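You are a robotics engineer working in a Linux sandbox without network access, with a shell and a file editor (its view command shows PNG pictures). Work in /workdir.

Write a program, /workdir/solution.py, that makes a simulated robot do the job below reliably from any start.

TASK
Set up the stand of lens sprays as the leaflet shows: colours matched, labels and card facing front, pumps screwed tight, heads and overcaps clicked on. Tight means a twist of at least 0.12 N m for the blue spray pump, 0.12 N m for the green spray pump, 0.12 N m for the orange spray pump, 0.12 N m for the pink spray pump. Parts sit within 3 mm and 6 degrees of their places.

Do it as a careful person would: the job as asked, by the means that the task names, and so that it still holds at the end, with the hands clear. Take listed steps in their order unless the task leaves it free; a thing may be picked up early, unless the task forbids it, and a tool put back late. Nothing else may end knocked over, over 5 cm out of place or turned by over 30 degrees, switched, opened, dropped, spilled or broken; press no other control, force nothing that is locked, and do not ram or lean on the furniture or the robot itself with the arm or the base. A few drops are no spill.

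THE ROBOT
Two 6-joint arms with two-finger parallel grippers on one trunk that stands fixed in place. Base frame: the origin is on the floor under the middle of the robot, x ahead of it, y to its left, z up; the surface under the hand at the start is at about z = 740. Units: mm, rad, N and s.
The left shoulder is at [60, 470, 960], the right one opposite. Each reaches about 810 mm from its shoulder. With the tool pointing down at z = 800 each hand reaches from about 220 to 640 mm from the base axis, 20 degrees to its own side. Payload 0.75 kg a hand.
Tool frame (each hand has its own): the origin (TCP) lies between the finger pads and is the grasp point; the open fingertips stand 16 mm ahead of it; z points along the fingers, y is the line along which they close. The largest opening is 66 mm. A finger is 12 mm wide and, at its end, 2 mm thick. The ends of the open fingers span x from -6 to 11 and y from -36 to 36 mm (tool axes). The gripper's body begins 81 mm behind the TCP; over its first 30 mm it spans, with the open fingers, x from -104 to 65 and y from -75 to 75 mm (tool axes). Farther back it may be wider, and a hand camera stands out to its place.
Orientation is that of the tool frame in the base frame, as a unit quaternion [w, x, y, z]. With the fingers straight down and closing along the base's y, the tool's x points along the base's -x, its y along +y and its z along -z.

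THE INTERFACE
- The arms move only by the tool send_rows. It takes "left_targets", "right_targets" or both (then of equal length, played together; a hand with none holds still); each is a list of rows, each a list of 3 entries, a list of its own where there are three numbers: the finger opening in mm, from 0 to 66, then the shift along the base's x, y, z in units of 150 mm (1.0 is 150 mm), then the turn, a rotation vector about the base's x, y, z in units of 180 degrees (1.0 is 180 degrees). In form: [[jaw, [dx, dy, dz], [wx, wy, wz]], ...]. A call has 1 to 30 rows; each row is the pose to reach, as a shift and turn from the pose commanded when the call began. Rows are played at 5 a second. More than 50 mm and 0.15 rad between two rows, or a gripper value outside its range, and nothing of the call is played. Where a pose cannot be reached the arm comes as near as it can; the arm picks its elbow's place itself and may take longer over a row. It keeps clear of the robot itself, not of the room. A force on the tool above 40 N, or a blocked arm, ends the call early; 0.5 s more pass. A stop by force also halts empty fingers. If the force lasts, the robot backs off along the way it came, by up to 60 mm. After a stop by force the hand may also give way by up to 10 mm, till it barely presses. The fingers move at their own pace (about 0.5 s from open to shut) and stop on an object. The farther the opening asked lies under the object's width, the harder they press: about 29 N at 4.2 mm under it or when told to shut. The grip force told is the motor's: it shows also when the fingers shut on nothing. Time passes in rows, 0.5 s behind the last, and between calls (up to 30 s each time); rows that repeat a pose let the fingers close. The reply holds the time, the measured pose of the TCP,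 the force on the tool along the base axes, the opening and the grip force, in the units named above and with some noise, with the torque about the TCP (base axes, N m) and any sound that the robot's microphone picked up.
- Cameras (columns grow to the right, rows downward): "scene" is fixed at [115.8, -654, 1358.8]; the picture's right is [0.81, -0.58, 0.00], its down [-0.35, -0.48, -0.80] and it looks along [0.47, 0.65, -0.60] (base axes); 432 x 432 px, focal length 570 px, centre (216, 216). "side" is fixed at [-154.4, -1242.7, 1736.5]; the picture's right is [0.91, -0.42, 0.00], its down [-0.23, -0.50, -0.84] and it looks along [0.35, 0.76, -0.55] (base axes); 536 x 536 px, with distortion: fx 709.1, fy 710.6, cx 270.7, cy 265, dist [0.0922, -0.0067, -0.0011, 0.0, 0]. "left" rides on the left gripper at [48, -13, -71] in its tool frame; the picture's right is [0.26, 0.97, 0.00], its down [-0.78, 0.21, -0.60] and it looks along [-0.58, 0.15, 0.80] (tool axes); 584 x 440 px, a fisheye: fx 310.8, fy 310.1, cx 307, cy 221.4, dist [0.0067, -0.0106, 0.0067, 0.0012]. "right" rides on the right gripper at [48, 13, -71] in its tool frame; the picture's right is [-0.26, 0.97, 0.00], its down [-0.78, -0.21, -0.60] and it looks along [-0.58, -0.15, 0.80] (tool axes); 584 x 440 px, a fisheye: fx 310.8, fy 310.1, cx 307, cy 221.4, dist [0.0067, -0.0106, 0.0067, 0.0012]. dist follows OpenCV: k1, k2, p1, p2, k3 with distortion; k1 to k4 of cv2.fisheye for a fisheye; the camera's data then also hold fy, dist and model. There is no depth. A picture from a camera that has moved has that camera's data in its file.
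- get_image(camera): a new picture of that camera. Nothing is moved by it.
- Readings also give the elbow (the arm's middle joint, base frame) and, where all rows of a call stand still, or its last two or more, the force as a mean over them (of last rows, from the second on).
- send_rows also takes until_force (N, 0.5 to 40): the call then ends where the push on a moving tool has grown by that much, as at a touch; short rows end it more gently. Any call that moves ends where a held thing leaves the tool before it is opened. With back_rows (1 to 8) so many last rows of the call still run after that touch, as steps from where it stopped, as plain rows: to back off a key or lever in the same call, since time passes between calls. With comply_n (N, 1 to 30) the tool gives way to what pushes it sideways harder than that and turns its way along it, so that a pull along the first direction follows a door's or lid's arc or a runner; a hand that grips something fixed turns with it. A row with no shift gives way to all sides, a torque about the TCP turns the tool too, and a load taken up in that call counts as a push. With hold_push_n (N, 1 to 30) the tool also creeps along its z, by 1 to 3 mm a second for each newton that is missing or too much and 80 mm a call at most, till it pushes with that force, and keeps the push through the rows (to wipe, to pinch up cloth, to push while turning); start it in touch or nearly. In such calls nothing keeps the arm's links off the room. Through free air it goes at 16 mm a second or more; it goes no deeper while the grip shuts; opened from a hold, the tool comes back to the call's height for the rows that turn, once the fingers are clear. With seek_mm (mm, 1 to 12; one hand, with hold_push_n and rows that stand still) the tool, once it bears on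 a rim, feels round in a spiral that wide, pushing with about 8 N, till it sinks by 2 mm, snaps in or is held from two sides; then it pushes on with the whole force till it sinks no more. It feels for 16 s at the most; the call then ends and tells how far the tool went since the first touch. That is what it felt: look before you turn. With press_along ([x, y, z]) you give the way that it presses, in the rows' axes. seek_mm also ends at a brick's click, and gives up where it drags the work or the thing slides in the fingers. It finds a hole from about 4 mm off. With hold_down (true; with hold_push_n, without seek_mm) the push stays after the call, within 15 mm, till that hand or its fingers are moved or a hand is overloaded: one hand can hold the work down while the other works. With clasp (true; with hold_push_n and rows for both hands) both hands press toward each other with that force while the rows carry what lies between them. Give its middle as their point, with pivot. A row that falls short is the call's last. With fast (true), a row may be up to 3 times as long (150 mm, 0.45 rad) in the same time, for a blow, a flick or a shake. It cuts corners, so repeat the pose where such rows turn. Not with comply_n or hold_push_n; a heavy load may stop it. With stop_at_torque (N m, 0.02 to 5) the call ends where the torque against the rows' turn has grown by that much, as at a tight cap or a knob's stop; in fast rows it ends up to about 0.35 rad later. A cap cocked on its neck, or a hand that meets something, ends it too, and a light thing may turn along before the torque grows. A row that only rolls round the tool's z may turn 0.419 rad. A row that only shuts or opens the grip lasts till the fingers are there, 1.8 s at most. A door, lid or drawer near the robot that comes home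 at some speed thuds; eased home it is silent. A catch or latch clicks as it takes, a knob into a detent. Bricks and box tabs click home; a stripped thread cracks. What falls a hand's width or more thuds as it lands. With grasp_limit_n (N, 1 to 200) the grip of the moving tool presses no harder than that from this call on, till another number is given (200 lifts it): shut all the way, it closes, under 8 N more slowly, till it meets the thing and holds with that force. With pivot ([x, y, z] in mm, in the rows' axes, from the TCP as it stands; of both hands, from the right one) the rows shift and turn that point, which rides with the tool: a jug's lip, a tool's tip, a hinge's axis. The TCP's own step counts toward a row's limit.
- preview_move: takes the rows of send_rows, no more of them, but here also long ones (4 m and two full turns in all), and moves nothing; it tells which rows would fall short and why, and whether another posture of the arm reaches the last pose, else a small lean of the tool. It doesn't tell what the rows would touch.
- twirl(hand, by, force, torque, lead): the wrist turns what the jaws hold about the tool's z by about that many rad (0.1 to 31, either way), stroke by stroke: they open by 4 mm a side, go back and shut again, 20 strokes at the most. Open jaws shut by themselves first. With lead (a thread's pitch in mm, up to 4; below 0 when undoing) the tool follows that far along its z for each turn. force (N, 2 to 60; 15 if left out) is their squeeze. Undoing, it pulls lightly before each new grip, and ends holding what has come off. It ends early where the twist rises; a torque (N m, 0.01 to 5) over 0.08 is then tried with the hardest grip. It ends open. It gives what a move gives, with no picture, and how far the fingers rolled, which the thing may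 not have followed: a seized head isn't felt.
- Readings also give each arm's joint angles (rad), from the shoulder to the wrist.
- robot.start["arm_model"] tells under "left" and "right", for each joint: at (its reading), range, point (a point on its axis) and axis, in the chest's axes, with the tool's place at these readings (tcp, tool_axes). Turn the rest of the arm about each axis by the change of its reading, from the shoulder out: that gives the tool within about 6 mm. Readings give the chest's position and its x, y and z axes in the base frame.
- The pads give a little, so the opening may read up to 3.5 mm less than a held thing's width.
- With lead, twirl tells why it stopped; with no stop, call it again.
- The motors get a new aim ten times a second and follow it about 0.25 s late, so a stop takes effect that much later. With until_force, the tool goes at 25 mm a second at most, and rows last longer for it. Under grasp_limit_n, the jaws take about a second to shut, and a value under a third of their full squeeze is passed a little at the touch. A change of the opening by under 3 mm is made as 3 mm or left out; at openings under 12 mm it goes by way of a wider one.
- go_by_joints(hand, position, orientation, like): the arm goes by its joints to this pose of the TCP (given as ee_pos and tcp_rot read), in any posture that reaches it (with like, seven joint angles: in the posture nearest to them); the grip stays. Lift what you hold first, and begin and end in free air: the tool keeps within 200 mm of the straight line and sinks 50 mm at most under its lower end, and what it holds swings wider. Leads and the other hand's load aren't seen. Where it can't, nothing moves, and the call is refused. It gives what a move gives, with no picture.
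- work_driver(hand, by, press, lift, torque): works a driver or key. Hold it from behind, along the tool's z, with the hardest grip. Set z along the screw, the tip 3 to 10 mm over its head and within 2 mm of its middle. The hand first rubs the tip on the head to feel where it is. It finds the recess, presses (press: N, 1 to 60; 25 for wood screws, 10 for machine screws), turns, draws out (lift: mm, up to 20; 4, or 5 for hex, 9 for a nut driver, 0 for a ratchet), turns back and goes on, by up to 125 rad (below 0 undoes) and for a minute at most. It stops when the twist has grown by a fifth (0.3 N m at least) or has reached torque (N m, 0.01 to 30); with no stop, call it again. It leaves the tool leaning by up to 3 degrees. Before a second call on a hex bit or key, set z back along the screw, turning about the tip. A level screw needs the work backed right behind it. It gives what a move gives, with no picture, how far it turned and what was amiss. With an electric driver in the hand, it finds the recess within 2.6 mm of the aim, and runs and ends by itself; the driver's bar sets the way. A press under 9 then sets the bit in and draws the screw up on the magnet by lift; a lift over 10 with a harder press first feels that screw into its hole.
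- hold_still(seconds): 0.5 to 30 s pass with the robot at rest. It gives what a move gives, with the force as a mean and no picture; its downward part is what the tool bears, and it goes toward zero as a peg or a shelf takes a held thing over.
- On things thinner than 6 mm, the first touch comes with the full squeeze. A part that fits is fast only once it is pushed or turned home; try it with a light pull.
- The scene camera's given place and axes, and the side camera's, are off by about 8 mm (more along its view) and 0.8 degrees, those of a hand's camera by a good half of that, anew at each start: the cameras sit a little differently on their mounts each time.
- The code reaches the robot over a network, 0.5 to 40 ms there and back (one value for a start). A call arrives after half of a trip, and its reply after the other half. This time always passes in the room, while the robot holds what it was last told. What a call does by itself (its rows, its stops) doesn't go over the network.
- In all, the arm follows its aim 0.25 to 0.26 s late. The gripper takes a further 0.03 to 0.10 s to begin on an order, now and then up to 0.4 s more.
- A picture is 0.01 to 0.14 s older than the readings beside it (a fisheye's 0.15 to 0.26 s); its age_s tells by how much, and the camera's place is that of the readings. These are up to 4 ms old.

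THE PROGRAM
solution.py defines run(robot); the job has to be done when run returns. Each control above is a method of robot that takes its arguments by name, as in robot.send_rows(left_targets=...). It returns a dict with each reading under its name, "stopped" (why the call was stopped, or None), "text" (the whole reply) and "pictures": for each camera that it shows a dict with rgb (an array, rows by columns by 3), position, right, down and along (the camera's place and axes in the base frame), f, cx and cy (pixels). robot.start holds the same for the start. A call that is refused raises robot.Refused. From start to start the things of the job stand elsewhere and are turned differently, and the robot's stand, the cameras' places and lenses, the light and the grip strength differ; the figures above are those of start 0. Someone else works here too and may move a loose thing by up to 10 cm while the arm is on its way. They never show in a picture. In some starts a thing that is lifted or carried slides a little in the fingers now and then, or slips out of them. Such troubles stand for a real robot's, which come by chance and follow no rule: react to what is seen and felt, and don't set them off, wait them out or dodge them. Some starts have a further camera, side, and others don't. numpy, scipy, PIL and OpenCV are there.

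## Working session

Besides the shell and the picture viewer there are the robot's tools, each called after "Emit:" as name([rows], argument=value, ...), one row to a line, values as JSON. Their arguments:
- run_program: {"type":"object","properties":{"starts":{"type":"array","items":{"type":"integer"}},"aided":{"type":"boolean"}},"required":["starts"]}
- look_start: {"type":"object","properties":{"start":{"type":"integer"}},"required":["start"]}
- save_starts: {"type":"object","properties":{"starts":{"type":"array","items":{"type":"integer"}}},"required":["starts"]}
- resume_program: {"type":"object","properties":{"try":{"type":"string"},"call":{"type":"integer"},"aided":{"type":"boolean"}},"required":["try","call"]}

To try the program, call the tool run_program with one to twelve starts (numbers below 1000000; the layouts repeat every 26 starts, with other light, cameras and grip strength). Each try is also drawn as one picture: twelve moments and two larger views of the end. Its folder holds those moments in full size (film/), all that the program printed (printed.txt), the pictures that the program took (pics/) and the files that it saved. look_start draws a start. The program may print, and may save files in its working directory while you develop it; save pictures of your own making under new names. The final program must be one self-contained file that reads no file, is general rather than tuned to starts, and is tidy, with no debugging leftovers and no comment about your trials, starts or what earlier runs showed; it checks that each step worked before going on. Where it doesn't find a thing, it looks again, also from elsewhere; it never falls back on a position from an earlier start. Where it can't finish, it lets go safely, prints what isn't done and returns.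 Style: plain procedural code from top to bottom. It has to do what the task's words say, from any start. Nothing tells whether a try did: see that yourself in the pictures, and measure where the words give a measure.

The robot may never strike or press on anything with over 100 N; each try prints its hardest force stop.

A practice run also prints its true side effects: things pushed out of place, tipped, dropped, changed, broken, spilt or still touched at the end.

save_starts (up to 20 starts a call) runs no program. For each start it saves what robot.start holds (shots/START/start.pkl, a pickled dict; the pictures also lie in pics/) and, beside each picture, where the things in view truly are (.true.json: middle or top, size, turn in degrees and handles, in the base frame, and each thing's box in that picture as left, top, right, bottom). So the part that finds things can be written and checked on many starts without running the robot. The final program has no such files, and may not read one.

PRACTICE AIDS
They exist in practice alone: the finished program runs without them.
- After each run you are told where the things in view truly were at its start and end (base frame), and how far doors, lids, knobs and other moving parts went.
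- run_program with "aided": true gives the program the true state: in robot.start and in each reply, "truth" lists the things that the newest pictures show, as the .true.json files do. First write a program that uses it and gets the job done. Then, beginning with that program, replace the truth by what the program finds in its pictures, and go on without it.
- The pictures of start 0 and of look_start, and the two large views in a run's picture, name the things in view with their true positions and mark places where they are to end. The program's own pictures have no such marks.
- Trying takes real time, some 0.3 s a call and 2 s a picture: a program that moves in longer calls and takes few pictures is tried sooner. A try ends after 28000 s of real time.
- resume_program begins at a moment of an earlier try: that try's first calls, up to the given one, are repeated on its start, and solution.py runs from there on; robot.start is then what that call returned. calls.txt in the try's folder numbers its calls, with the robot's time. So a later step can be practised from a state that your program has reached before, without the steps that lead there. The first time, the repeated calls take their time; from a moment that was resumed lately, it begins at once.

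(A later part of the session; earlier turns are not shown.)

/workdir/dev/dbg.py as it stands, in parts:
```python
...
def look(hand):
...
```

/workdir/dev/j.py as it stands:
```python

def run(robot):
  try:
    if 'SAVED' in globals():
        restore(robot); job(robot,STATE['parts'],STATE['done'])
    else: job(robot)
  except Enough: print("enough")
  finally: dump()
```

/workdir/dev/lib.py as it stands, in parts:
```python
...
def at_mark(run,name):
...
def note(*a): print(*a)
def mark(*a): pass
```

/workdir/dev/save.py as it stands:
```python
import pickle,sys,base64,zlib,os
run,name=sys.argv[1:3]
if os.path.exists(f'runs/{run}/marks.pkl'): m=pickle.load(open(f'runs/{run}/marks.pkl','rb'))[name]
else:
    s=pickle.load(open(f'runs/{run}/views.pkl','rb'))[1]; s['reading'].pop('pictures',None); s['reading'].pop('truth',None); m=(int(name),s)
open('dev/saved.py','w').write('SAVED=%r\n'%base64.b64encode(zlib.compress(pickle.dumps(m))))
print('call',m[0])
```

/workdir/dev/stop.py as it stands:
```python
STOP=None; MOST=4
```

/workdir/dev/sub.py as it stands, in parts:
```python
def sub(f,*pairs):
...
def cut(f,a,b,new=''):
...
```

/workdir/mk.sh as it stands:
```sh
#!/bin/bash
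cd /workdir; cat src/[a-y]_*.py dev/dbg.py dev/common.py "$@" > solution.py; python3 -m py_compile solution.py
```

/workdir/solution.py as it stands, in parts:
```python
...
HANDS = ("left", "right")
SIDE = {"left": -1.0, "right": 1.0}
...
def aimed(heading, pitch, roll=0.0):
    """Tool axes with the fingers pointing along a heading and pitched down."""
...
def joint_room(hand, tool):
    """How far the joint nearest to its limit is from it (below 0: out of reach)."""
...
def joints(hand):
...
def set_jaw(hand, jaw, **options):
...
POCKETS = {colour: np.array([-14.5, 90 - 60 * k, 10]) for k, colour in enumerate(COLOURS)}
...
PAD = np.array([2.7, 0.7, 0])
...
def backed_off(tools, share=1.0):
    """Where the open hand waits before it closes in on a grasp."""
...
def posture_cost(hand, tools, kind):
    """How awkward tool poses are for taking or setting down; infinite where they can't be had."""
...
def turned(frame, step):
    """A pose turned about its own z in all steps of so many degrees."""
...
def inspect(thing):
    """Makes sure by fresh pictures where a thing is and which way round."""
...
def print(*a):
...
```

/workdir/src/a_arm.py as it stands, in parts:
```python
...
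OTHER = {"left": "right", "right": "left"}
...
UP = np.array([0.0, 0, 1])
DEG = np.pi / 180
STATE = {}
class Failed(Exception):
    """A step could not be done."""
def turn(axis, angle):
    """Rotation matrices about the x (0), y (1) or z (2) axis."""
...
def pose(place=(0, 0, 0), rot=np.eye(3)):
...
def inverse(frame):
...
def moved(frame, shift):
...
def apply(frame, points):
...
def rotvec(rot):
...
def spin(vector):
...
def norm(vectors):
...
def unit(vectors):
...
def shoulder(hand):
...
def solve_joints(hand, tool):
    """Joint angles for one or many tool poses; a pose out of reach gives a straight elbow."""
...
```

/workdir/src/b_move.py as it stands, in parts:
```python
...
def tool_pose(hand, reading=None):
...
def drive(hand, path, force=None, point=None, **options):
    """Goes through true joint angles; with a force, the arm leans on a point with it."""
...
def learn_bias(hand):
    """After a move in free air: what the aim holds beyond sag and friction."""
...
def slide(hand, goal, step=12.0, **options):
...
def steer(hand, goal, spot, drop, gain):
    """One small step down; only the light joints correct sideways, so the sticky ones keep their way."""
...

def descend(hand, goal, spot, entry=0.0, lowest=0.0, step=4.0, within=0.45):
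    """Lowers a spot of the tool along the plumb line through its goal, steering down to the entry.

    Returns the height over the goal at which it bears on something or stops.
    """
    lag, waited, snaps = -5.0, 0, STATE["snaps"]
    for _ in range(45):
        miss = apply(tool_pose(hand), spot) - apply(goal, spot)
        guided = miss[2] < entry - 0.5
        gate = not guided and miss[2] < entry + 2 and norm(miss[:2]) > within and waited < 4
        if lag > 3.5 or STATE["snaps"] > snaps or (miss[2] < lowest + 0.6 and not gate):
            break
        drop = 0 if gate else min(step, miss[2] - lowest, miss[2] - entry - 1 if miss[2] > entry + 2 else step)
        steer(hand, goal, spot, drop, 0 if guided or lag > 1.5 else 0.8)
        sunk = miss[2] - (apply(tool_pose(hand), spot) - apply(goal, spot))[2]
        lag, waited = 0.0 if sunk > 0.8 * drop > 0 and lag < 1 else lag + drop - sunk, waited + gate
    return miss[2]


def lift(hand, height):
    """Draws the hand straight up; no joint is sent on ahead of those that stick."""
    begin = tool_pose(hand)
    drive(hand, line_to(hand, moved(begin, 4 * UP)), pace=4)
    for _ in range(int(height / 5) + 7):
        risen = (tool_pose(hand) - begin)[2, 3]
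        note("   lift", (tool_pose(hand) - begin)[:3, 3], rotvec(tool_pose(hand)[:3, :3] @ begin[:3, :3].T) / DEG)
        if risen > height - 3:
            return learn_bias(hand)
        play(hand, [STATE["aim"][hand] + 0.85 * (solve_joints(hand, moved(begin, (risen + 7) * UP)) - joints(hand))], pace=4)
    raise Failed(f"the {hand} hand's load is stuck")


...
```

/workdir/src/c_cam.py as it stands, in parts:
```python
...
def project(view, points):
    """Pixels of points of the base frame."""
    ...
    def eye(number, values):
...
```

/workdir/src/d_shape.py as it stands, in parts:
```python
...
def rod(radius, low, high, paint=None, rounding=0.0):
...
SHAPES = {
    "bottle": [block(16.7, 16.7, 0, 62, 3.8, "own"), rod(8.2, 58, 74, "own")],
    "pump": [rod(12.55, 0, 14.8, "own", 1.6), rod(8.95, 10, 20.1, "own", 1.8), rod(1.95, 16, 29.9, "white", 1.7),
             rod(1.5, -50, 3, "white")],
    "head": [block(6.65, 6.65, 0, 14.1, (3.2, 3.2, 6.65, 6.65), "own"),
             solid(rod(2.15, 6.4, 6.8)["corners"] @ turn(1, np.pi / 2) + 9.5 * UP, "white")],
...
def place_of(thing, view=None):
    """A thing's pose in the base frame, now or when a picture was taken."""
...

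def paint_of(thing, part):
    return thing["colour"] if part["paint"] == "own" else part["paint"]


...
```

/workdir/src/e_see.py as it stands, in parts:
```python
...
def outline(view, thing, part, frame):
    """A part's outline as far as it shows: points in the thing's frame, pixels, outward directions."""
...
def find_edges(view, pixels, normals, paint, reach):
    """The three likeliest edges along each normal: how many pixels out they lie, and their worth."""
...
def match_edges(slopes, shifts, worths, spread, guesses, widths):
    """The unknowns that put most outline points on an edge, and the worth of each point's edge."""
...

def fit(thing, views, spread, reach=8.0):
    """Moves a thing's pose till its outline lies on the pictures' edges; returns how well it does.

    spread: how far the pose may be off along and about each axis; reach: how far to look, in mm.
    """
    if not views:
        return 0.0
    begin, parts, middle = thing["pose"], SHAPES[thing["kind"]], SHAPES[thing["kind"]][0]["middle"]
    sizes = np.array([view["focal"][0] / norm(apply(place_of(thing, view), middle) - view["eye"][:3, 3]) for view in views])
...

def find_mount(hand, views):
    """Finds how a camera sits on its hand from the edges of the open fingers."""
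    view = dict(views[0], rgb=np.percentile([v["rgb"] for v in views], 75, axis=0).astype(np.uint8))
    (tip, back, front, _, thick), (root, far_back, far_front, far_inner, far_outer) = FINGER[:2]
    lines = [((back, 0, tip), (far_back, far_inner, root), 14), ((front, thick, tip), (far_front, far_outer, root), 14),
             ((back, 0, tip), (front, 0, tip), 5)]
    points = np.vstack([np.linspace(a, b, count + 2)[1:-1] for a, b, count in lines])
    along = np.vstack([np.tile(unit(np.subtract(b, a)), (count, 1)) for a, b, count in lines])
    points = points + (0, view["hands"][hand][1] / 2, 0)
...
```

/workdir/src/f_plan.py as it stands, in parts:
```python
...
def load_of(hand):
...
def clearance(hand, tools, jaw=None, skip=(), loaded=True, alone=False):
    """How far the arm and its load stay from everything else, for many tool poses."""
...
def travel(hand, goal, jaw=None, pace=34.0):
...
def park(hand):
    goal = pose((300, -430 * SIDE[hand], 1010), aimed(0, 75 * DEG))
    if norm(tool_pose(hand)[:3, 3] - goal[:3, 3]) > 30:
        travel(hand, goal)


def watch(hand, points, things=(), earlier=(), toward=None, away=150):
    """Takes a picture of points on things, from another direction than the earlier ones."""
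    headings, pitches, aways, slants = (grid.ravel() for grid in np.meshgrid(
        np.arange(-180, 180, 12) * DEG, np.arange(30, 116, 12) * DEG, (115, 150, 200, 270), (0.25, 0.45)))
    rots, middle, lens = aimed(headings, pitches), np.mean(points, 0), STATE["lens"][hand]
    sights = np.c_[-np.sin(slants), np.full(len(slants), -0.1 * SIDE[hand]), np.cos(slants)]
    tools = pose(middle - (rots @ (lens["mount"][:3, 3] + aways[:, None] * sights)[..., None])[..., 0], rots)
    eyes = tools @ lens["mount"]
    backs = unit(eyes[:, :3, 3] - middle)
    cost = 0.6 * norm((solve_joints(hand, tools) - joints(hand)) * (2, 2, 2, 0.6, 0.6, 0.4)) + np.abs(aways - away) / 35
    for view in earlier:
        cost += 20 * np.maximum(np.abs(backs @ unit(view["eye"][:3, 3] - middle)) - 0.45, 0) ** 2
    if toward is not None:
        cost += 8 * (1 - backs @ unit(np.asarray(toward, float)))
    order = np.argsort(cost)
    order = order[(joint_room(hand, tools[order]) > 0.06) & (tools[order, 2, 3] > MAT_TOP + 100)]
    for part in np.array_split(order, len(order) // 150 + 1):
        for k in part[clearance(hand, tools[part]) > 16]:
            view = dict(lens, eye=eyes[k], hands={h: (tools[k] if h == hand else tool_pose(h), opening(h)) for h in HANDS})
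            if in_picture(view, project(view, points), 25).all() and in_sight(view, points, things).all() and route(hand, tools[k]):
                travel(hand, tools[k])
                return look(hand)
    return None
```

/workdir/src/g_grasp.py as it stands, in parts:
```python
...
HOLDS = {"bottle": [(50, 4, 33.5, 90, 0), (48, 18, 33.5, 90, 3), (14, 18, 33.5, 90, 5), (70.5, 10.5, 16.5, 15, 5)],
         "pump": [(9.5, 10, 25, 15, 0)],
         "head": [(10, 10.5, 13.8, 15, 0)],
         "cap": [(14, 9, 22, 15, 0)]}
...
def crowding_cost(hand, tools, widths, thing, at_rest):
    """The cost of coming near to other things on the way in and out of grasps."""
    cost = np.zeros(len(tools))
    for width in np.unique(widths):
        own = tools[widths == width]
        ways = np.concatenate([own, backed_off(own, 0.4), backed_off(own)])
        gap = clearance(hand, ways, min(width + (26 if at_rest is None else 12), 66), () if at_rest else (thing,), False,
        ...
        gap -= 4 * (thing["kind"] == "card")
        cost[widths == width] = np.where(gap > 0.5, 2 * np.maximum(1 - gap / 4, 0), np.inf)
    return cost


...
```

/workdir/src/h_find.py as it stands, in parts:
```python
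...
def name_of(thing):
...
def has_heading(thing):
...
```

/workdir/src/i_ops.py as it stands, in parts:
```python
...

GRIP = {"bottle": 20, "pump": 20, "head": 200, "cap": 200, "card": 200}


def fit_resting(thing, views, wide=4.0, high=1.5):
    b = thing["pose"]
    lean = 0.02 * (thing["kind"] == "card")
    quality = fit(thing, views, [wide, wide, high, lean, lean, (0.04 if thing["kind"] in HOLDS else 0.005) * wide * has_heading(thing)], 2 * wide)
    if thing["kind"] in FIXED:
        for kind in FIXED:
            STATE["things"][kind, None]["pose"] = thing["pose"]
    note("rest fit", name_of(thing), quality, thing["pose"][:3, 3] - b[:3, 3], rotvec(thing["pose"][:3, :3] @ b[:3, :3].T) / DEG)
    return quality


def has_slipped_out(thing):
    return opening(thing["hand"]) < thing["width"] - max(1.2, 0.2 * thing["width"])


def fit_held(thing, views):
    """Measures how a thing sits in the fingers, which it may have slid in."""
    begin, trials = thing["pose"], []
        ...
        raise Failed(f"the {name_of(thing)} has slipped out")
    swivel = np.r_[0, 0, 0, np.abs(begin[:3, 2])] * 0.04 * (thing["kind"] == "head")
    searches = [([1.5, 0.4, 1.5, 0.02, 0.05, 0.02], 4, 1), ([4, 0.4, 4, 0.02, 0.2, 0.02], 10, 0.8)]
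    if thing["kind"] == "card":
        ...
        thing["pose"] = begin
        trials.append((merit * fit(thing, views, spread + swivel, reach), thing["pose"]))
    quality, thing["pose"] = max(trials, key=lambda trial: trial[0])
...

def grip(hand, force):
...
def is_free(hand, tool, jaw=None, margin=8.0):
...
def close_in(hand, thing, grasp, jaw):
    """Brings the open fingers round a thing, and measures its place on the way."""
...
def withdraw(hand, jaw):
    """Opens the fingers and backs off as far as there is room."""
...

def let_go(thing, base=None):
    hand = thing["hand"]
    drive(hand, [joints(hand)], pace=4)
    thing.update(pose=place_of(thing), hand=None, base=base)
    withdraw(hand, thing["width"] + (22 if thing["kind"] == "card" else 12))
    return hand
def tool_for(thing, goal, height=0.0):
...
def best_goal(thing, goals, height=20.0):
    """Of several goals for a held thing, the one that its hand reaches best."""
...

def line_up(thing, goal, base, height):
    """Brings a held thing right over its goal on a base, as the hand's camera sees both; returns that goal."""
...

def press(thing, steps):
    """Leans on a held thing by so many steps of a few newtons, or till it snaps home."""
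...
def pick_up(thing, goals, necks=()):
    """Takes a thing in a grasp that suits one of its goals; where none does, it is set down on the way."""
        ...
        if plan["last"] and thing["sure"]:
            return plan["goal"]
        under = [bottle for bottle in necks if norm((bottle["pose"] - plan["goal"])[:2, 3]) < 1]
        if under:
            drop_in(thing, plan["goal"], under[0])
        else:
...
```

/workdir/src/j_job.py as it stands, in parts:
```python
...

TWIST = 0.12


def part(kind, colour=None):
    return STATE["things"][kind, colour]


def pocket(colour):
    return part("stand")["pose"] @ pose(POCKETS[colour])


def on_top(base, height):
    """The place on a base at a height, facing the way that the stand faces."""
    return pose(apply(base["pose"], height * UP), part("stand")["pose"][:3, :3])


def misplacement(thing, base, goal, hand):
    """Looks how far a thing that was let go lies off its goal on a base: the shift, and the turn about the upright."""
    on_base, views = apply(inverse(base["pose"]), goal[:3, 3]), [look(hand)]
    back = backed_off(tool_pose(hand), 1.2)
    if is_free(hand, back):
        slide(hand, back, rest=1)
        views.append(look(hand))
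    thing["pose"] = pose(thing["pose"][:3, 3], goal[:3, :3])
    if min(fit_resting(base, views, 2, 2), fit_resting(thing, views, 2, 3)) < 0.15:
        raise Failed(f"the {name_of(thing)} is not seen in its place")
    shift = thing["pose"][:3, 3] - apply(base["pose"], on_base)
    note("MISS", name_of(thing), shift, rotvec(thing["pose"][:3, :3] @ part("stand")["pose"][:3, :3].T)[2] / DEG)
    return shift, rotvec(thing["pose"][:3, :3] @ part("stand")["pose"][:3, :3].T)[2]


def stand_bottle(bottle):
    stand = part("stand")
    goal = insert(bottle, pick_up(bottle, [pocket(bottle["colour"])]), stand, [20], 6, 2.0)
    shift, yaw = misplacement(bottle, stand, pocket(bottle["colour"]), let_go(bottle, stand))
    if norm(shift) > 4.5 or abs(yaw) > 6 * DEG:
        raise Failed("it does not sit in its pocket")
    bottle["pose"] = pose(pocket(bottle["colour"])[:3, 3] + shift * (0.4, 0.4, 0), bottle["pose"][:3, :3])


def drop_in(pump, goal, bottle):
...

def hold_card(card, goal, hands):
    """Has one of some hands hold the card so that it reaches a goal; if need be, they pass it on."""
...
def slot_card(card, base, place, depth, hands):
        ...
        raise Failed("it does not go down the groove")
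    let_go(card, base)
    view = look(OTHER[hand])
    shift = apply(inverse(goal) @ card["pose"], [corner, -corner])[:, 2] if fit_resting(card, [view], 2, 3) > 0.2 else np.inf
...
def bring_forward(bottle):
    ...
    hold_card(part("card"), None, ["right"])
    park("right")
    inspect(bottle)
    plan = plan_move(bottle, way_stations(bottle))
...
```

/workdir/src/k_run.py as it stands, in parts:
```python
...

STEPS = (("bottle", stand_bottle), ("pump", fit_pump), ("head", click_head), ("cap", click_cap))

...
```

```bash
cd /workdir; cp -r src /tmp/src_020; cat dev/sub.py; cat > /tmp/e.py <<'E'
exec(open('/workdir/dev/sub.py').read())
cut('b_move.py','def descend(','def lift(','''def descend(hand, goal, spot, entry=0.0, lowest=0.0, step=4.0, within=0.45):
    """Lowers a spot of the tool along the plumb line through its goal, steering down to the entry.

    It bears on something when it lags more than its sticky joints usually make it.
    Returns the height over the goal at which it ends.
    """
    lag, usual, waited, snaps, hover = 0.0, None, 0, STATE["snaps"], max(entry + 1, lowest)
    trace = []
    for _ in range(50):
        miss = apply(tool_pose(hand), spot) - apply(goal, spot)
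        guided, excess = miss[2] < entry - 0.5, lag - (3.0 if usual is None else usual)
        wait = not guided and miss[2] < hover + 1 and norm(miss[:2]) > within and waited < 4
        if excess > 4.5 or STATE["snaps"] > snaps or (miss[2] < lowest + 0.6 and not wait):
            break
        drop = 0 if wait else min(step, miss[2] - (hover if miss[2] > hover + 1 else lowest))
        steer(hand, goal, spot, drop, 0 if guided or excess > 2.5 else 0.8)
        sunk = miss[2] - (apply(tool_pose(hand), spot) - apply(goal, spot))[2]
        if sunk > max(0.4 * drop, 0.7):
            usual = max(lag, lag + drop - sunk, -np.inf if usual is None else usual)
        lag, waited = lag + drop - sunk, waited + wait
        trace.append("%.1f/%.1f" % (drop, sunk))
    note("    desc", " ".join(trace), miss, "STOP" * bool(excess > 4.5))
    return miss[2]


''')
sub('d_shape.py','rod(1.95, 16, 29.9, "white", 1.7)','rod(1.95, 20.1, 29.9, "white", 1.7)',
'def paint_of(','''def riders(base):
    """The things that sit on a base, and those that sit on them."""
    seated = [thing for thing in STATE["things"].values() if thing.get("base") is base]
    return seated + [top for thing in seated for top in riders(thing)]


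def put(thing, frame):
    """Gives a thing a new pose; its riders go along."""
    change = frame @ inverse(thing["pose"])
    for rider in riders(thing):
        rider["pose"] = change @ rider["pose"]
    thing["pose"] = frame


def paint_of(''')
cut('e_see.py','def fit(','def find_mount(','''def fit(thing, views, spread, reach=8.0, swivel=0.0):
    """Moves a thing with its riders till their outlines lie on the pictures' edges; returns how well they do.

    spread: how far the pose may be off along and about each axis; swivel: and about the thing's
    own z; reach: how far to look, in mm.
    """
    if not views:
        return 0.0
    begin, middle = thing["pose"], SHAPES[thing["kind"]][0]["middle"]
    parts = [(member, part, inverse(begin) @ member["pose"])
             for member in [thing] + riders(thing) for part in SHAPES[member["kind"]]]
    sizes = np.array([view["focal"][0] / norm(apply(place_of(thing, view), middle) - view["eye"][:3, 3]) for view in views])
    play_of = [0.1 if view["hand"] == thing.get("hand") or len(views) == 1 else 0.35 for view in views]
    spread = np.maximum(np.r_[spread, swivel, 0.15, np.repeat(play_of, 3)], 1e-6)
    unknown, chance = np.zeros(len(spread)), np.random.default_rng(0)
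    for span in (reach, max(reach / 3, 1.5), 1.5):
        lines = [(np.zeros((0, len(spread))), np.zeros((0, 3)), np.zeros((0, 3)), np.zeros(0))]
        for number, view in enumerate(views):
            own = slice(8 + 3 * number, 11 + 3 * number)
            frame = moved(place_of(thing, view), unknown[own])
            carrier = (frame @ inverse(thing["pose"]))[:3, :3]
            for member, part, seat in parts:
                points, pixels, normals = outline(view, member, part, frame @ seat)
                if len(points) < 3:
                    continue
                shifts, worths = find_edges(view, pixels, normals, paint_of(member, part),
                                            int(np.clip(span * sizes[number], 3, 45)))
                points, slope = apply(seat, points), np.zeros((len(points), len(spread)))
                slope[:, own] = np.stack([((project(view, apply(frame, points) + 0.1 * axis) - pixels) * normals).sum(1) * 10
                                          for axis in np.eye(3)], 1)
                slope[:, :3] = slope[:, own] @ carrier
                slope[:, 3:6] = np.cross((points - middle) @ thing["pose"][:3, :3].T, slope[:, :3])
                slope[:, 6] = slope[:, 3:6] @ thing["pose"][:3, 2]
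                shifts, slope[:, 7] = shifts + (slope @ unknown)[:, None], 1
                lines.append((slope, shifts, worths, np.full(len(points), sizes[number])))
        slopes, shifts, worths, scales = (np.concatenate(column) for column in zip(*lines))
        count = int(np.clip(12000 / (len(slopes) + 1), 2, 60)) if span == reach else 1
        guesses = np.tile(unknown, (count, 1))
        guesses[1:, :7] += chance.normal(size=(count - 1, 7)) * spread[:7]
        widths = [np.maximum(scales * span * share, 0.8) for share in (0.3, 0.3, 0.2, 0.12, 0.07, 0.04, 0.04, 0.04)]
        unknown, pull = match_edges(slopes, shifts, worths, spread, guesses, widths)
        rot = spin(unknown[3:6]) @ begin[:3, :3] @ turn(2, unknown[6])
        put(thing, pose(apply(begin, middle) + unknown[:3] - rot @ middle, rot))
    return pull.sum() / max(len(pull), 15)


''')
sub('f_plan.py','def watch(hand, points, things=(), earlier=(), toward=None, away=150):\n    """Takes a picture of points on things, from another direction than the earlier ones."""',
'def watch(hand, points, things=(), earlier=(), toward=None, away=150, sinking=0.0):\n    """Takes a picture of points on things from a new direction, leaving the other hand room for sinking."""',
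'''        for k in part[clearance(hand, tools[part]) > 16]:''','''        part = part[clearance(hand, tools[part]) > 16]
        if len(part) and sinking:
            part = part[clearance(hand, moved(tools[part], sinking * UP)) > 10]
        for k in part:''')
sub('g_grasp.py','np.where(gap > 0.5, 2 * np.maximum(1 - gap / 4, 0), np.inf)','np.where(gap > -2, 2 * np.maximum(1 - gap / 4, 0) + 30 * np.maximum(0.5 - gap, 0), np.inf)')
cut('i_ops.py','def fit_resting(','def has_slipped_out(','''def fit_resting(thing, views, wide=4.0, high=1.5):
    """Measures where a thing rests; what it sits on is measured first."""
    if thing.get("base"):
        fit_resting(thing["base"], views, *((1.0, 0.7) if thing["base"].get("base") else (3.0, 2.0)))
    b = thing["pose"]
    lean, yaw = 0.02 * (thing["kind"] == "card"), (0.04 if thing["kind"] in HOLDS else 0.006) * wide * has_heading(thing)
    quality = fit(thing, views, [wide, wide, high, lean, lean, yaw], max(2 * wide, 3))
    note("rest fit", name_of(thing), quality, thing["pose"][:3, 3] - b[:3, 3], rotvec(thing["pose"][:3, :3] @ b[:3, :3].T)[2] / DEG)
    return quality


''')
sub('i_ops.py','''    swivel = np.r_[0, 0, 0, np.abs(begin[:3, 2])] * 0.04 * (thing["kind"] == "head")
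''','''    swivel = 0.1 * (thing["kind"] in ("head", "bottle") and thing["width"] < 20)
''','fit(thing, views, spread + swivel, reach)','fit(thing, views, spread, reach, swivel)')
cut('i_ops.py','def line_up(','def press(','''def line_up(thing, base, seat, rot, height):
    """Brings a held thing right over its seat on a base, as the hand's camera sees both."""
    hand = thing["hand"]
    above = tool_for(thing, pose(apply(base["pose"], seat), rot), height + 15)
    back = moved(above, 6 * UP - 28 * unit(above[:3, 2] * (1, 1, 0)))
    travel(hand, back if is_free(hand, back, margin=3) else moved(above, 10 * UP))
    views = [look(hand)]
    fit_held(thing, views)
    fit_resting(base, views, *((1, 1) if base.get("base") else (3, 2)))
    goal = best_goal(thing, [pose(apply(base["pose"], seat), rot)], height)
    slide(hand, tool_for(thing, goal, height + 15), pace=10, rest=1)
    return goal


def stand_by(thing, base, point, sinking):
    """Brings the free hand's camera to the side of a held thing; tells whether it sees a point from there."""
    hand, watcher = thing["hand"], OTHER[thing["hand"]]
    tool = tool_pose(hand)
    across = tool[:3, 1] * np.sign(tool[:3, 1] @ (shoulder(watcher) - point))
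    return not load_of(watcher) and watch(watcher, np.array([point, point + 10 * UP]), [thing, base],
                                          [{"eye": tool @ STATE["lens"][hand]["mount"]}], across + 0.5 * UP, 130, sinking) is not None


def seen_goal(thing, base, seat, rot, tip, watched):
    """A held thing's goal as its hand's camera shows it; a look from the side sets it along that line of sight."""
    view, slack = look(thing["hand"]), (1, 1) if base.get("base") else (2, 2)
    if fit_held(thing, [view]) < 0.12:
        raise Failed(f"the {name_of(thing)} is not seen in the hand")
    if fit_resting(base, [view], *slack) < 0.2:
        raise Failed(f"the {name_of(base)} is not where it was")
    goal, point = pose(apply(base["pose"], seat), rot), apply(place_of(thing), tip)
    if not watched:
        return goal
    side, poses = look(OTHER[thing["hand"]]), [(other, other["pose"]) for other in STATE["things"].values()]
    quality = fit_resting(base, [side], *slack)
    side["eye"] = moved(side["eye"], goal[:3, 3] - apply(base["pose"], seat))
    for other, frame in poses:
        other["pose"] = frame
    held = thing["pose"]
    quality = min(quality, fit(thing, [side], [1.5, 1.5, 1.5, 0.015, 0.015, 0.015], 5))
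    shift, thing["pose"] = apply(place_of(thing), tip) - point, held
    sight, other_sight = (unit(point - picture["eye"][:3, 3]) for picture in (view, side))
    across = sight - (sight @ other_sight) * other_sight
    note("  side", quality, shift, "angle", np.arccos(sight @ other_sight) / DEG, "depth", (shift @ across) / (across @ across + 0.05),
         "rest", shift @ unit(np.cross(sight, other_sight)))
    return moved(goal, -sight * (shift @ across) / (across @ across + 0.05) * (quality > 0.2))


def pass_gate(thing, base, seat, goal, gate, watched, aside):
    """Centres a held thing just over a gate and lowers it; returns its goal and the height over it that it gets to."""
    hand, (entry, tip, lowest), snaps = thing["hand"], gate, STATE["snaps"]
    step = 2.0 if thing["kind"] == "head" else 4.0
    for _ in range(4):
        descend(hand, tool_for(thing, moved(goal, aside)), apply(thing["pose"], tip * UP), entry, entry + 3)
        goal = seen_goal(thing, base, seat, goal[:3, :3], tip * UP, watched)
        miss = apply(place_of(thing), tip * UP) - apply(goal, tip * UP) - aside
        note("  MISS", name_of(thing), miss, rotvec(place_of(thing)[:3, :3] @ goal[:3, :3].T) / DEG)
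        if norm(miss[:2]) < 0.6 + 0.01 * abs(tip) or miss[2] < entry - 1:
            break
    height = descend(hand, tool_for(thing, moved(goal, aside)), apply(thing["pose"], tip * UP), entry, lowest, step, 0.6)
    if height > max(entry - 5, lowest + 1) and STATE["snaps"] == snaps:
        goal = seen_goal(thing, base, seat, goal[:3, :3], tip * UP, watched)
        height = (place_of(thing) - goal)[2, 3]
    note("  DOWN", name_of(thing), height, place_of(thing)[:3, 3] - goal[:3, 3], STATE["reading"][hand + "_wrist_force"])
    return goal, height


def insert(thing, base, seat, rot):
    """Lowers a held thing through its gates to a seat on a base; where it bears on a rim, it is lifted and tried anew."""
    hand, gates = thing["hand"], GATES[thing["kind"]]
    goal = line_up(thing, base, seat, rot, gates[0][0])
    watched = stand_by(thing, base, goal[:3, 3] + gates[-1][0] * UP, gates[0][0] + 15)
    note("WATCHED", watched)
    ahead = unit(tool_pose(hand)[:3, 2] * (1, 1, 0))
    for number, (*gate, passed) in enumerate(gates):
        for trial, (along, across) in enumerate(((0, 0), (0, 0), (1, 0), (-1, 0), (0, 1), (0, -1), (2, 0), (-2, 0), (0, 2), (0, -2))):
            if trial or not number:
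                drive(hand, solve_joints(hand, np.array([tool_for(thing, goal, gate[0] + up) for up in (9, 20, 14, 9)])), pace=4)
                learn_bias(hand)
            goal, height = pass_gate(thing, base, seat, goal, gate, watched, along * ahead + across * np.cross(UP, ahead))
            if height < passed:
                break
        else:
            raise Failed(f"the {name_of(thing)} does not go into its place")
    return goal, watched


''')
sub('i_ops.py','"cap": 200, "card": 200}\n','''"cap": 200, "card": 200}
# narrow places on a thing's way down: its height over the seat there, the height on the thing of the
# part that has to enter, the height to go on to, and the height under which it is through
GATES = {"bottle": [(20, 0, -5, 5)], "pump": [(62, -50, 15, 18), (12, 0, -1, 9)],
         "head": [(6.9, 0, -3, 4.7)], "cap": [(22.2, 0, -3, 9)]}
''',
'''def let_go(thing, base=None):
    hand = thing["hand"]
''','''def let_go(thing, base=None):
    hand = thing["hand"]
    if base and not load_of(OTHER[hand]):
        park(OTHER[hand])
''')
E
python3 /tmp/e.py
```

```text
def sub(f,*pairs):
    s=open(f).read()
    for a,b in zip(pairs[::2],pairs[1::2]):
        assert s.count(a)==1,(f,a,s.count(a)); s=s.replace(a,b)
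    open(f,'w').write(s)
def cut(f,a,b,new=''):
    s=open(f).read(); i=s.index(a); j=s.index(b,i) if b else len(s); open(f,'w').write(s[:i]+new+s[j:])Traceback (most recent call last):
  File "/tmp/e.py", line 2, in <module>
    cut('b_move.py','def descend(','def lift(','''def descend(hand, goal, spot, entry=0.0, lowest=0.0, step=4.0, within=0.45):
    ~~~^^^^^^^^^^^^^^^^^^^^^^^^^^^^^^^^^^^^^^^^^^^^^^^^^^^^^^^^^^^^^^^^^^^^^^^^^^^^^^^^^^^^^^^^^^^^^^^^^^^^^^^^^^^^^^^^^^^^^^^
        """Lowers a spot of the tool along the plumb line through its goal, steering down to the entry.
        ^^^^^^^^^^^^^^^^^^^^^^^^^^^^^^^^^^^^^^^^^^^^^^^^^^^^^^^^^^^^^^^^^^^^^^^^^^^^^^^^^^^^^^^^^^^^^^^
    ...<22 lines>...
    
    
    ''')
    ^^^^
  File "<string>", line 7, in cut
FileNotFoundError: [Errno 2] No such file or directory: 'b_move.py'
```

```bash
cd /workdir/src; python3 /tmp/e.py; cat > /tmp/e2.py <<'E'
exec(open('/workdir/dev/sub.py').read())
sub('f_plan.py','''    if norm(tool_pose(hand)[:3, 3] - goal[:3, 3]) > 30:''','''    if load_of(hand):
        goal = pose((390, -340 * SIDE[hand], 1060), tool_pose(hand)[:3, :3])
    if norm(tool_pose(hand)[:3, 3] - goal[:3, 3]) > 30:''')
cut('j_job.py','TWIST = 0.12','def hold_card(','''TWIST = 0.12
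SEATS = {"pump": 62 * UP, "head": 23 * UP, "cap": 14.9 * UP}


def part(kind, colour=None):
    return STATE["things"][kind, colour]


def seated(base, seat):
    """The pose at a seat on a base, facing the way that the stand faces."""
    return pose(apply(base["pose"], seat), part("stand")["pose"][:3, :3])


def misplacement(thing, seat, hand):
    """Looks how far a thing that was let go lies off its seat: the shift, and the turn about the upright."""
    views, back = [look(hand)], backed_off(tool_pose(hand), 1.2)
    if is_free(hand, back):
        slide(hand, back, rest=1)
        views.append(look(hand))
    put(thing, pose(thing["pose"][:3, 3], part("stand")["pose"][:3, :3]))
    if fit_resting(thing, views, 2, 3) < 0.15:
        raise Failed(f"the {name_of(thing)} is not seen in its place")
    miss = inverse(seated(thing["base"], seat)) @ thing["pose"]
    note("RESULT", name_of(thing), miss[:3, 3], rotvec(miss[:3, :3])[2] / DEG)
    return miss[:3, 3], rotvec(miss[:3, :3])[2]


def stand_bottle(bottle):
    stand, seat = part("stand"), POCKETS[bottle["colour"]]
    pick_up(bottle, [seated(stand, seat)])
    insert(bottle, stand, seat, stand["pose"][:3, :3])
    shift, yaw = misplacement(bottle, seat, let_go(bottle, stand))
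    if norm(shift) > 4.5 or abs(yaw) > 6 * DEG:
        raise Failed("it does not sit in its pocket")
    put(bottle, pose(apply(stand["pose"], seat + shift * (0.3, 0.3, 0)), bottle["pose"][:3, :3]))


def drop_in(pump, bottle):
    """Sets a held pump loosely on a bottle's neck."""
    insert(pump, bottle, SEATS["pump"], best_goal(pump, turned(seated(bottle, SEATS["pump"]), 15), 80)[:3, :3])
    if norm(misplacement(pump, SEATS["pump"] + 6 * UP, let_go(pump, bottle))[0]) > 4.5:
        raise Failed("it does not sit on the neck")


def screwing_arc(pump):
    """The hand, and its grasps along the best stroke round a pump's collar."""
    best = (-np.inf, None, None)
    for hand in HANDS:
        for pitch in (35, 45, 55, 65):
            rots = aimed(np.arange(165, -166, -15) * DEG, pitch * DEG)
            grasps = pose(10.5 * UP - rots @ (PAD + (0, 0, 10)), rots)
            tools = moved(grasps, pump["pose"][:3, 3])
            cost = posture_cost(hand, tools, "head")
            cost[clearance(hand, moved(tools, -6 * UP), 36, (pump,), alone=True) < 0] = np.inf
            for count in (9, 7, 5, 4):
                merits = 0.75 * count - np.lib.stride_tricks.sliding_window_view(cost, count).max(1)
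                if merits.max() > best[0]:
                    best = (merits.max(), hand, grasps[merits.argmax():][:count])
    if best[1] is None:
        raise Failed("neither hand can turn it")
    return best[1:]


def stroke(hand, pump, grasps, force=0.0, free=None, limit=np.inf):
    """Turns the fingers round a pump, open or shut with a force, and goes back.

    Returns the twists read beyond those of a free stroke; it ends where three in a row pass a limit.
    """
    middle, twists = pump["pose"][:3, 3], []
    if force:
        grip(hand, force)
    path = solve_joints(hand, moved(grasps, middle))
    for number, q in enumerate(path[1:]):
        drive(hand, [q], force=-2 * UP * bool(force), point=middle, pace=12, rest=1)
        twists.append(STATE["reading"][hand + "_ft_torque"][2] - (free[number] if force else 0))
        if len(twists) > 2 and np.mean(twists[-3:]) > limit:
            break
    drive(hand, [joints(hand)])
    set_jaw(hand, 36)
    drive(hand, solve_joints(hand, moved(grasps[len(twists)::-1], middle + 2 * UP)), pace=25)
    learn_bias(hand)
    return twists


def screw_tight(pump):
    """Turns a pump down its thread stroke by stroke, till a firm grip meets well over the twist asked for."""
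    hand, grasps = screwing_arc(pump)
    note("ARC", hand, len(grasps), np.arctan2(grasps[0, 1, 2], grasps[0, 0, 2]) / DEG, np.arcsin(-grasps[0, 2, 2]) / DEG)
    park(OTHER[hand])
    put(pump, pose(pump["pose"][:3, 3]))
    close_in(hand, pump, grasps[0], 36)
    free, turns, force, tight = stroke(hand, pump, grasps), 0.0, 14.0, False
    while turns < 7 and not tight:
        if fit_resting(pump, [look(hand)], 1.0, 1.0) < 0.12:
            raise Failed("it is not seen between the fingers")
        descend(hand, moved(grasps[0], pump["pose"][:3, 3]), PAD + (0, 0, 10), within=0.8)
        limit = TWIST if force == 14 else 1.5 * TWIST
        twists = stroke(hand, pump, grasps, force, free, limit)
        turns += len(twists) / 24
        note("STROKE", turns, force, np.array(twists), pump["pose"][2, 3] - pump["base"]["pose"][2, 3])
        tight = force > 14 and np.mean(twists[-3:]) > limit
        if np.mean(twists[-3:]) > TWIST or turns > 4:
            force = min(force + 6, 38)
    withdraw(hand, 36)
    if norm(misplacement(pump, SEATS["pump"], hand)[0]) > 3.5 or not tight:
        raise Failed("it is not screwed home tight")
    put(pump, seated(pump["base"], SEATS["pump"]))


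def fit_pump(pump):
    bottle = part("bottle", pump["colour"])
    if pump.get("base") is bottle and not pump["sure"]:
        inspect(pump)
    if pump.get("base") is not bottle:
        necks = [other for other in riders(part("stand")) if other["kind"] == "bottle" and other is not bottle and not riders(other)]
        pick_up(pump, turned(seated(bottle, SEATS["pump"]), 15), necks)
        drop_in(pump, bottle)
    mark("screw_" + pump["colour"])
    screw_tight(pump)


def click_on(thing):
    """Sets a head or an overcap on its pump and presses it till it snaps home."""
    pump, seat = part("pump", thing["colour"]), SEATS[thing["kind"]]
    step = 15 if thing["kind"] == "cap" else 360
    pick_up(thing, turned(seated(pump, seat), step))
    mark("held_" + name_of(thing).replace(" ", "_"))
    snaps = STATE["snaps"]
    for _ in range(3):
        goal, watched = insert(thing, pump, seat, best_goal(thing, turned(seated(pump, seat), step), 45)[:3, :3])
        if STATE["snaps"] == snaps:
            press(thing, 12)
        height = (place_of(thing) - seen_goal(thing, pump, seat, goal[:3, :3], 0 * UP, watched))[2, 3]
        note("PRESSED", name_of(thing), height, STATE["snaps"] - snaps)
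        if STATE["snaps"] > snaps:
            break
        lift(thing["hand"], 25)
    else:
        raise Failed("it does not click on")
    hand = let_go(thing, pump)
    misplacement(thing, seat, hand)
    put(thing, seated(pump, seat))


''')
sub('k_run.py','("head", click_head), ("cap", click_cap)','("head", click_on), ("cap", click_on)')
sub('i_ops.py','drop_in(thing, plan["goal"], under[0])','drop_in(thing, under[0])','            return plan["goal"]\n','            return\n')
sub('j_job.py','    let_go(card, base)\n','    let_go(card)\n','''    park("right")
    inspect(bottle)''','''    park("left")
    park("right")
    inspect(bottle)''')
E
python3 /tmp/e2.py; cd ..; cat > /tmp/t.py <<'E'
exec(open('/workdir/dev/lib.py').read())
for run in ('020_start1','020_start0'):
    th=at_mark(run,'card_right'); card=th['card',None]
    goal = pose((390, -340, 1060), tool_pose('right')[:3,:3]); print(clearance('right',goal[None]),joint_room('right',goal), (goal@card['pose'])[:3,3])
E
python3 /tmp/t.py; echo 'STOP=None; MOST=5' > dev/stop.py; ./mk.sh dev/stop.py dev/j.py; python3 -m pyflakes solution.py 2>/dev/null | head
```

```text
[40.] 0.7404360756657438 [ 395.35 -284.91  900.64]
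[40.] 0.693394073644721 [ 390.87 -280.94  901.11]
```

```bash
cd /workdir; python3 dev/save.py 020_start2 head_blue; ./mk.sh dev/saved.py dev/stop.py dev/j.py
```

```text
call 1561
```

Emit:
resume_program(try="020_start2", call=1561, aided=true)

```text
start 2: the program ran to its end; ended at 2613 s after 352 calls; force stops 1, the hardest at 41 N; side effects: sp pump orange is still touched; sp head orange is still touched; picture: runs/021_start2/film.png
truly, at the start (base frame, mm): blue atomiser bottle middle [365.0, 283.0, 786.0], turned 0.0 degrees; green atomiser bottle middle [292.0, 37.0, 786.0], turned -28.0 degrees; orange atomiser bottle middle [311.0, 121.0, 786.0], turned 6.0 degrees; pink atomiser bottle middle [482.0, 304.0, 786.0], turned 22.0 degrees; header card middle [590.0, 180.0, 835.0], turned -90.0 degrees; blue spray pump middle [588.0, -115.0, 795.0], turned -90.0 degrees; blue spray head middle [443.0, -235.0, 756.0], turned -90.0 degrees; blue overcap middle [383.0, -170.0, 762.0], turned -90.0 degrees; green spray pump middle [588.0, -235.0, 795.0], turned -90.0 degrees; green spray head middle [503.0, -235.0, 756.0], turned -90.0 degrees; green overcap middle [337.0, -186.0, 760.0], turned 117.0 degrees; orange spray pump middle [588.0, -55.0, 795.0], turned -90.0 degrees; orange spray head middle [458.0, -179.0, 756.0], turned 2.0 degrees; orange overcap middle [383.0, -235.0, 762.0], turned -90.0 degrees; pink spray pump middle [588.0, -175.0, 795.0], turned -90.0 degrees; pink spray head middle [503.0, -170.0, 756.0], turned -90.0 degrees
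truly, at the end (base frame, mm): blue atomiser bottle middle [417.0, 190.0, 766.0], turned -27.0 degrees; green atomiser bottle middle [463.0, 49.0, 796.0], turned -91.0 degrees; orange atomiser bottle middle [462.0, -11.0, 796.0], turned -91.0 degrees; pink atomiser bottle middle [460.0, -72.0, 796.0], turned -93.0 degrees; header card middle [589.0, 180.0, 835.0], turned -90.0 degrees; blue spray pump middle [424.0, 204.0, 766.0], turned -27.0 degrees; blue spray head middle [454.0, 250.0, 756.0], turned -34.0 degrees; blue overcap middle [384.0, -170.0, 762.0], turned -90.0 degrees; green spray pump middle [463.0, 49.0, 811.0], turned -2.0 degrees; green spray head middle [463.0, 49.0, 851.0], turned -89.0 degrees; green overcap middle [336.0, -187.0, 760.0], turned -153.0 degrees; orange spray pump middle [462.0, -11.0, 811.0], turned -61.0 degrees; orange spray head middle [452.0, -22.0, 848.0], turned -96.0 degrees; orange overcap middle [384.0, -235.0, 762.0], turned -90.0 degrees; pink spray pump middle [460.0, -72.0, 811.0], turned 10.0 degrees; pink spray head middle [504.0, -170.0, 756.0], turned -90.0 degrees
blue head: the left arm finds no clear way
blue head: the blue pump is not where it was
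blue head: the blue head is not found
orange head: the right arm was stopped: stopped in row 4 (right hand): the force on the tool passed its limit at 41 N (the readings are from after the stop); the commanded pose is now the measured one
while freeing the hands: the right arm cannot reach along its way
while freeing the hands: the right arm cannot reach along its way
while freeing the hands: the right arm cannot reach along its way
orange head: no way is found to move the orange head
enough
```

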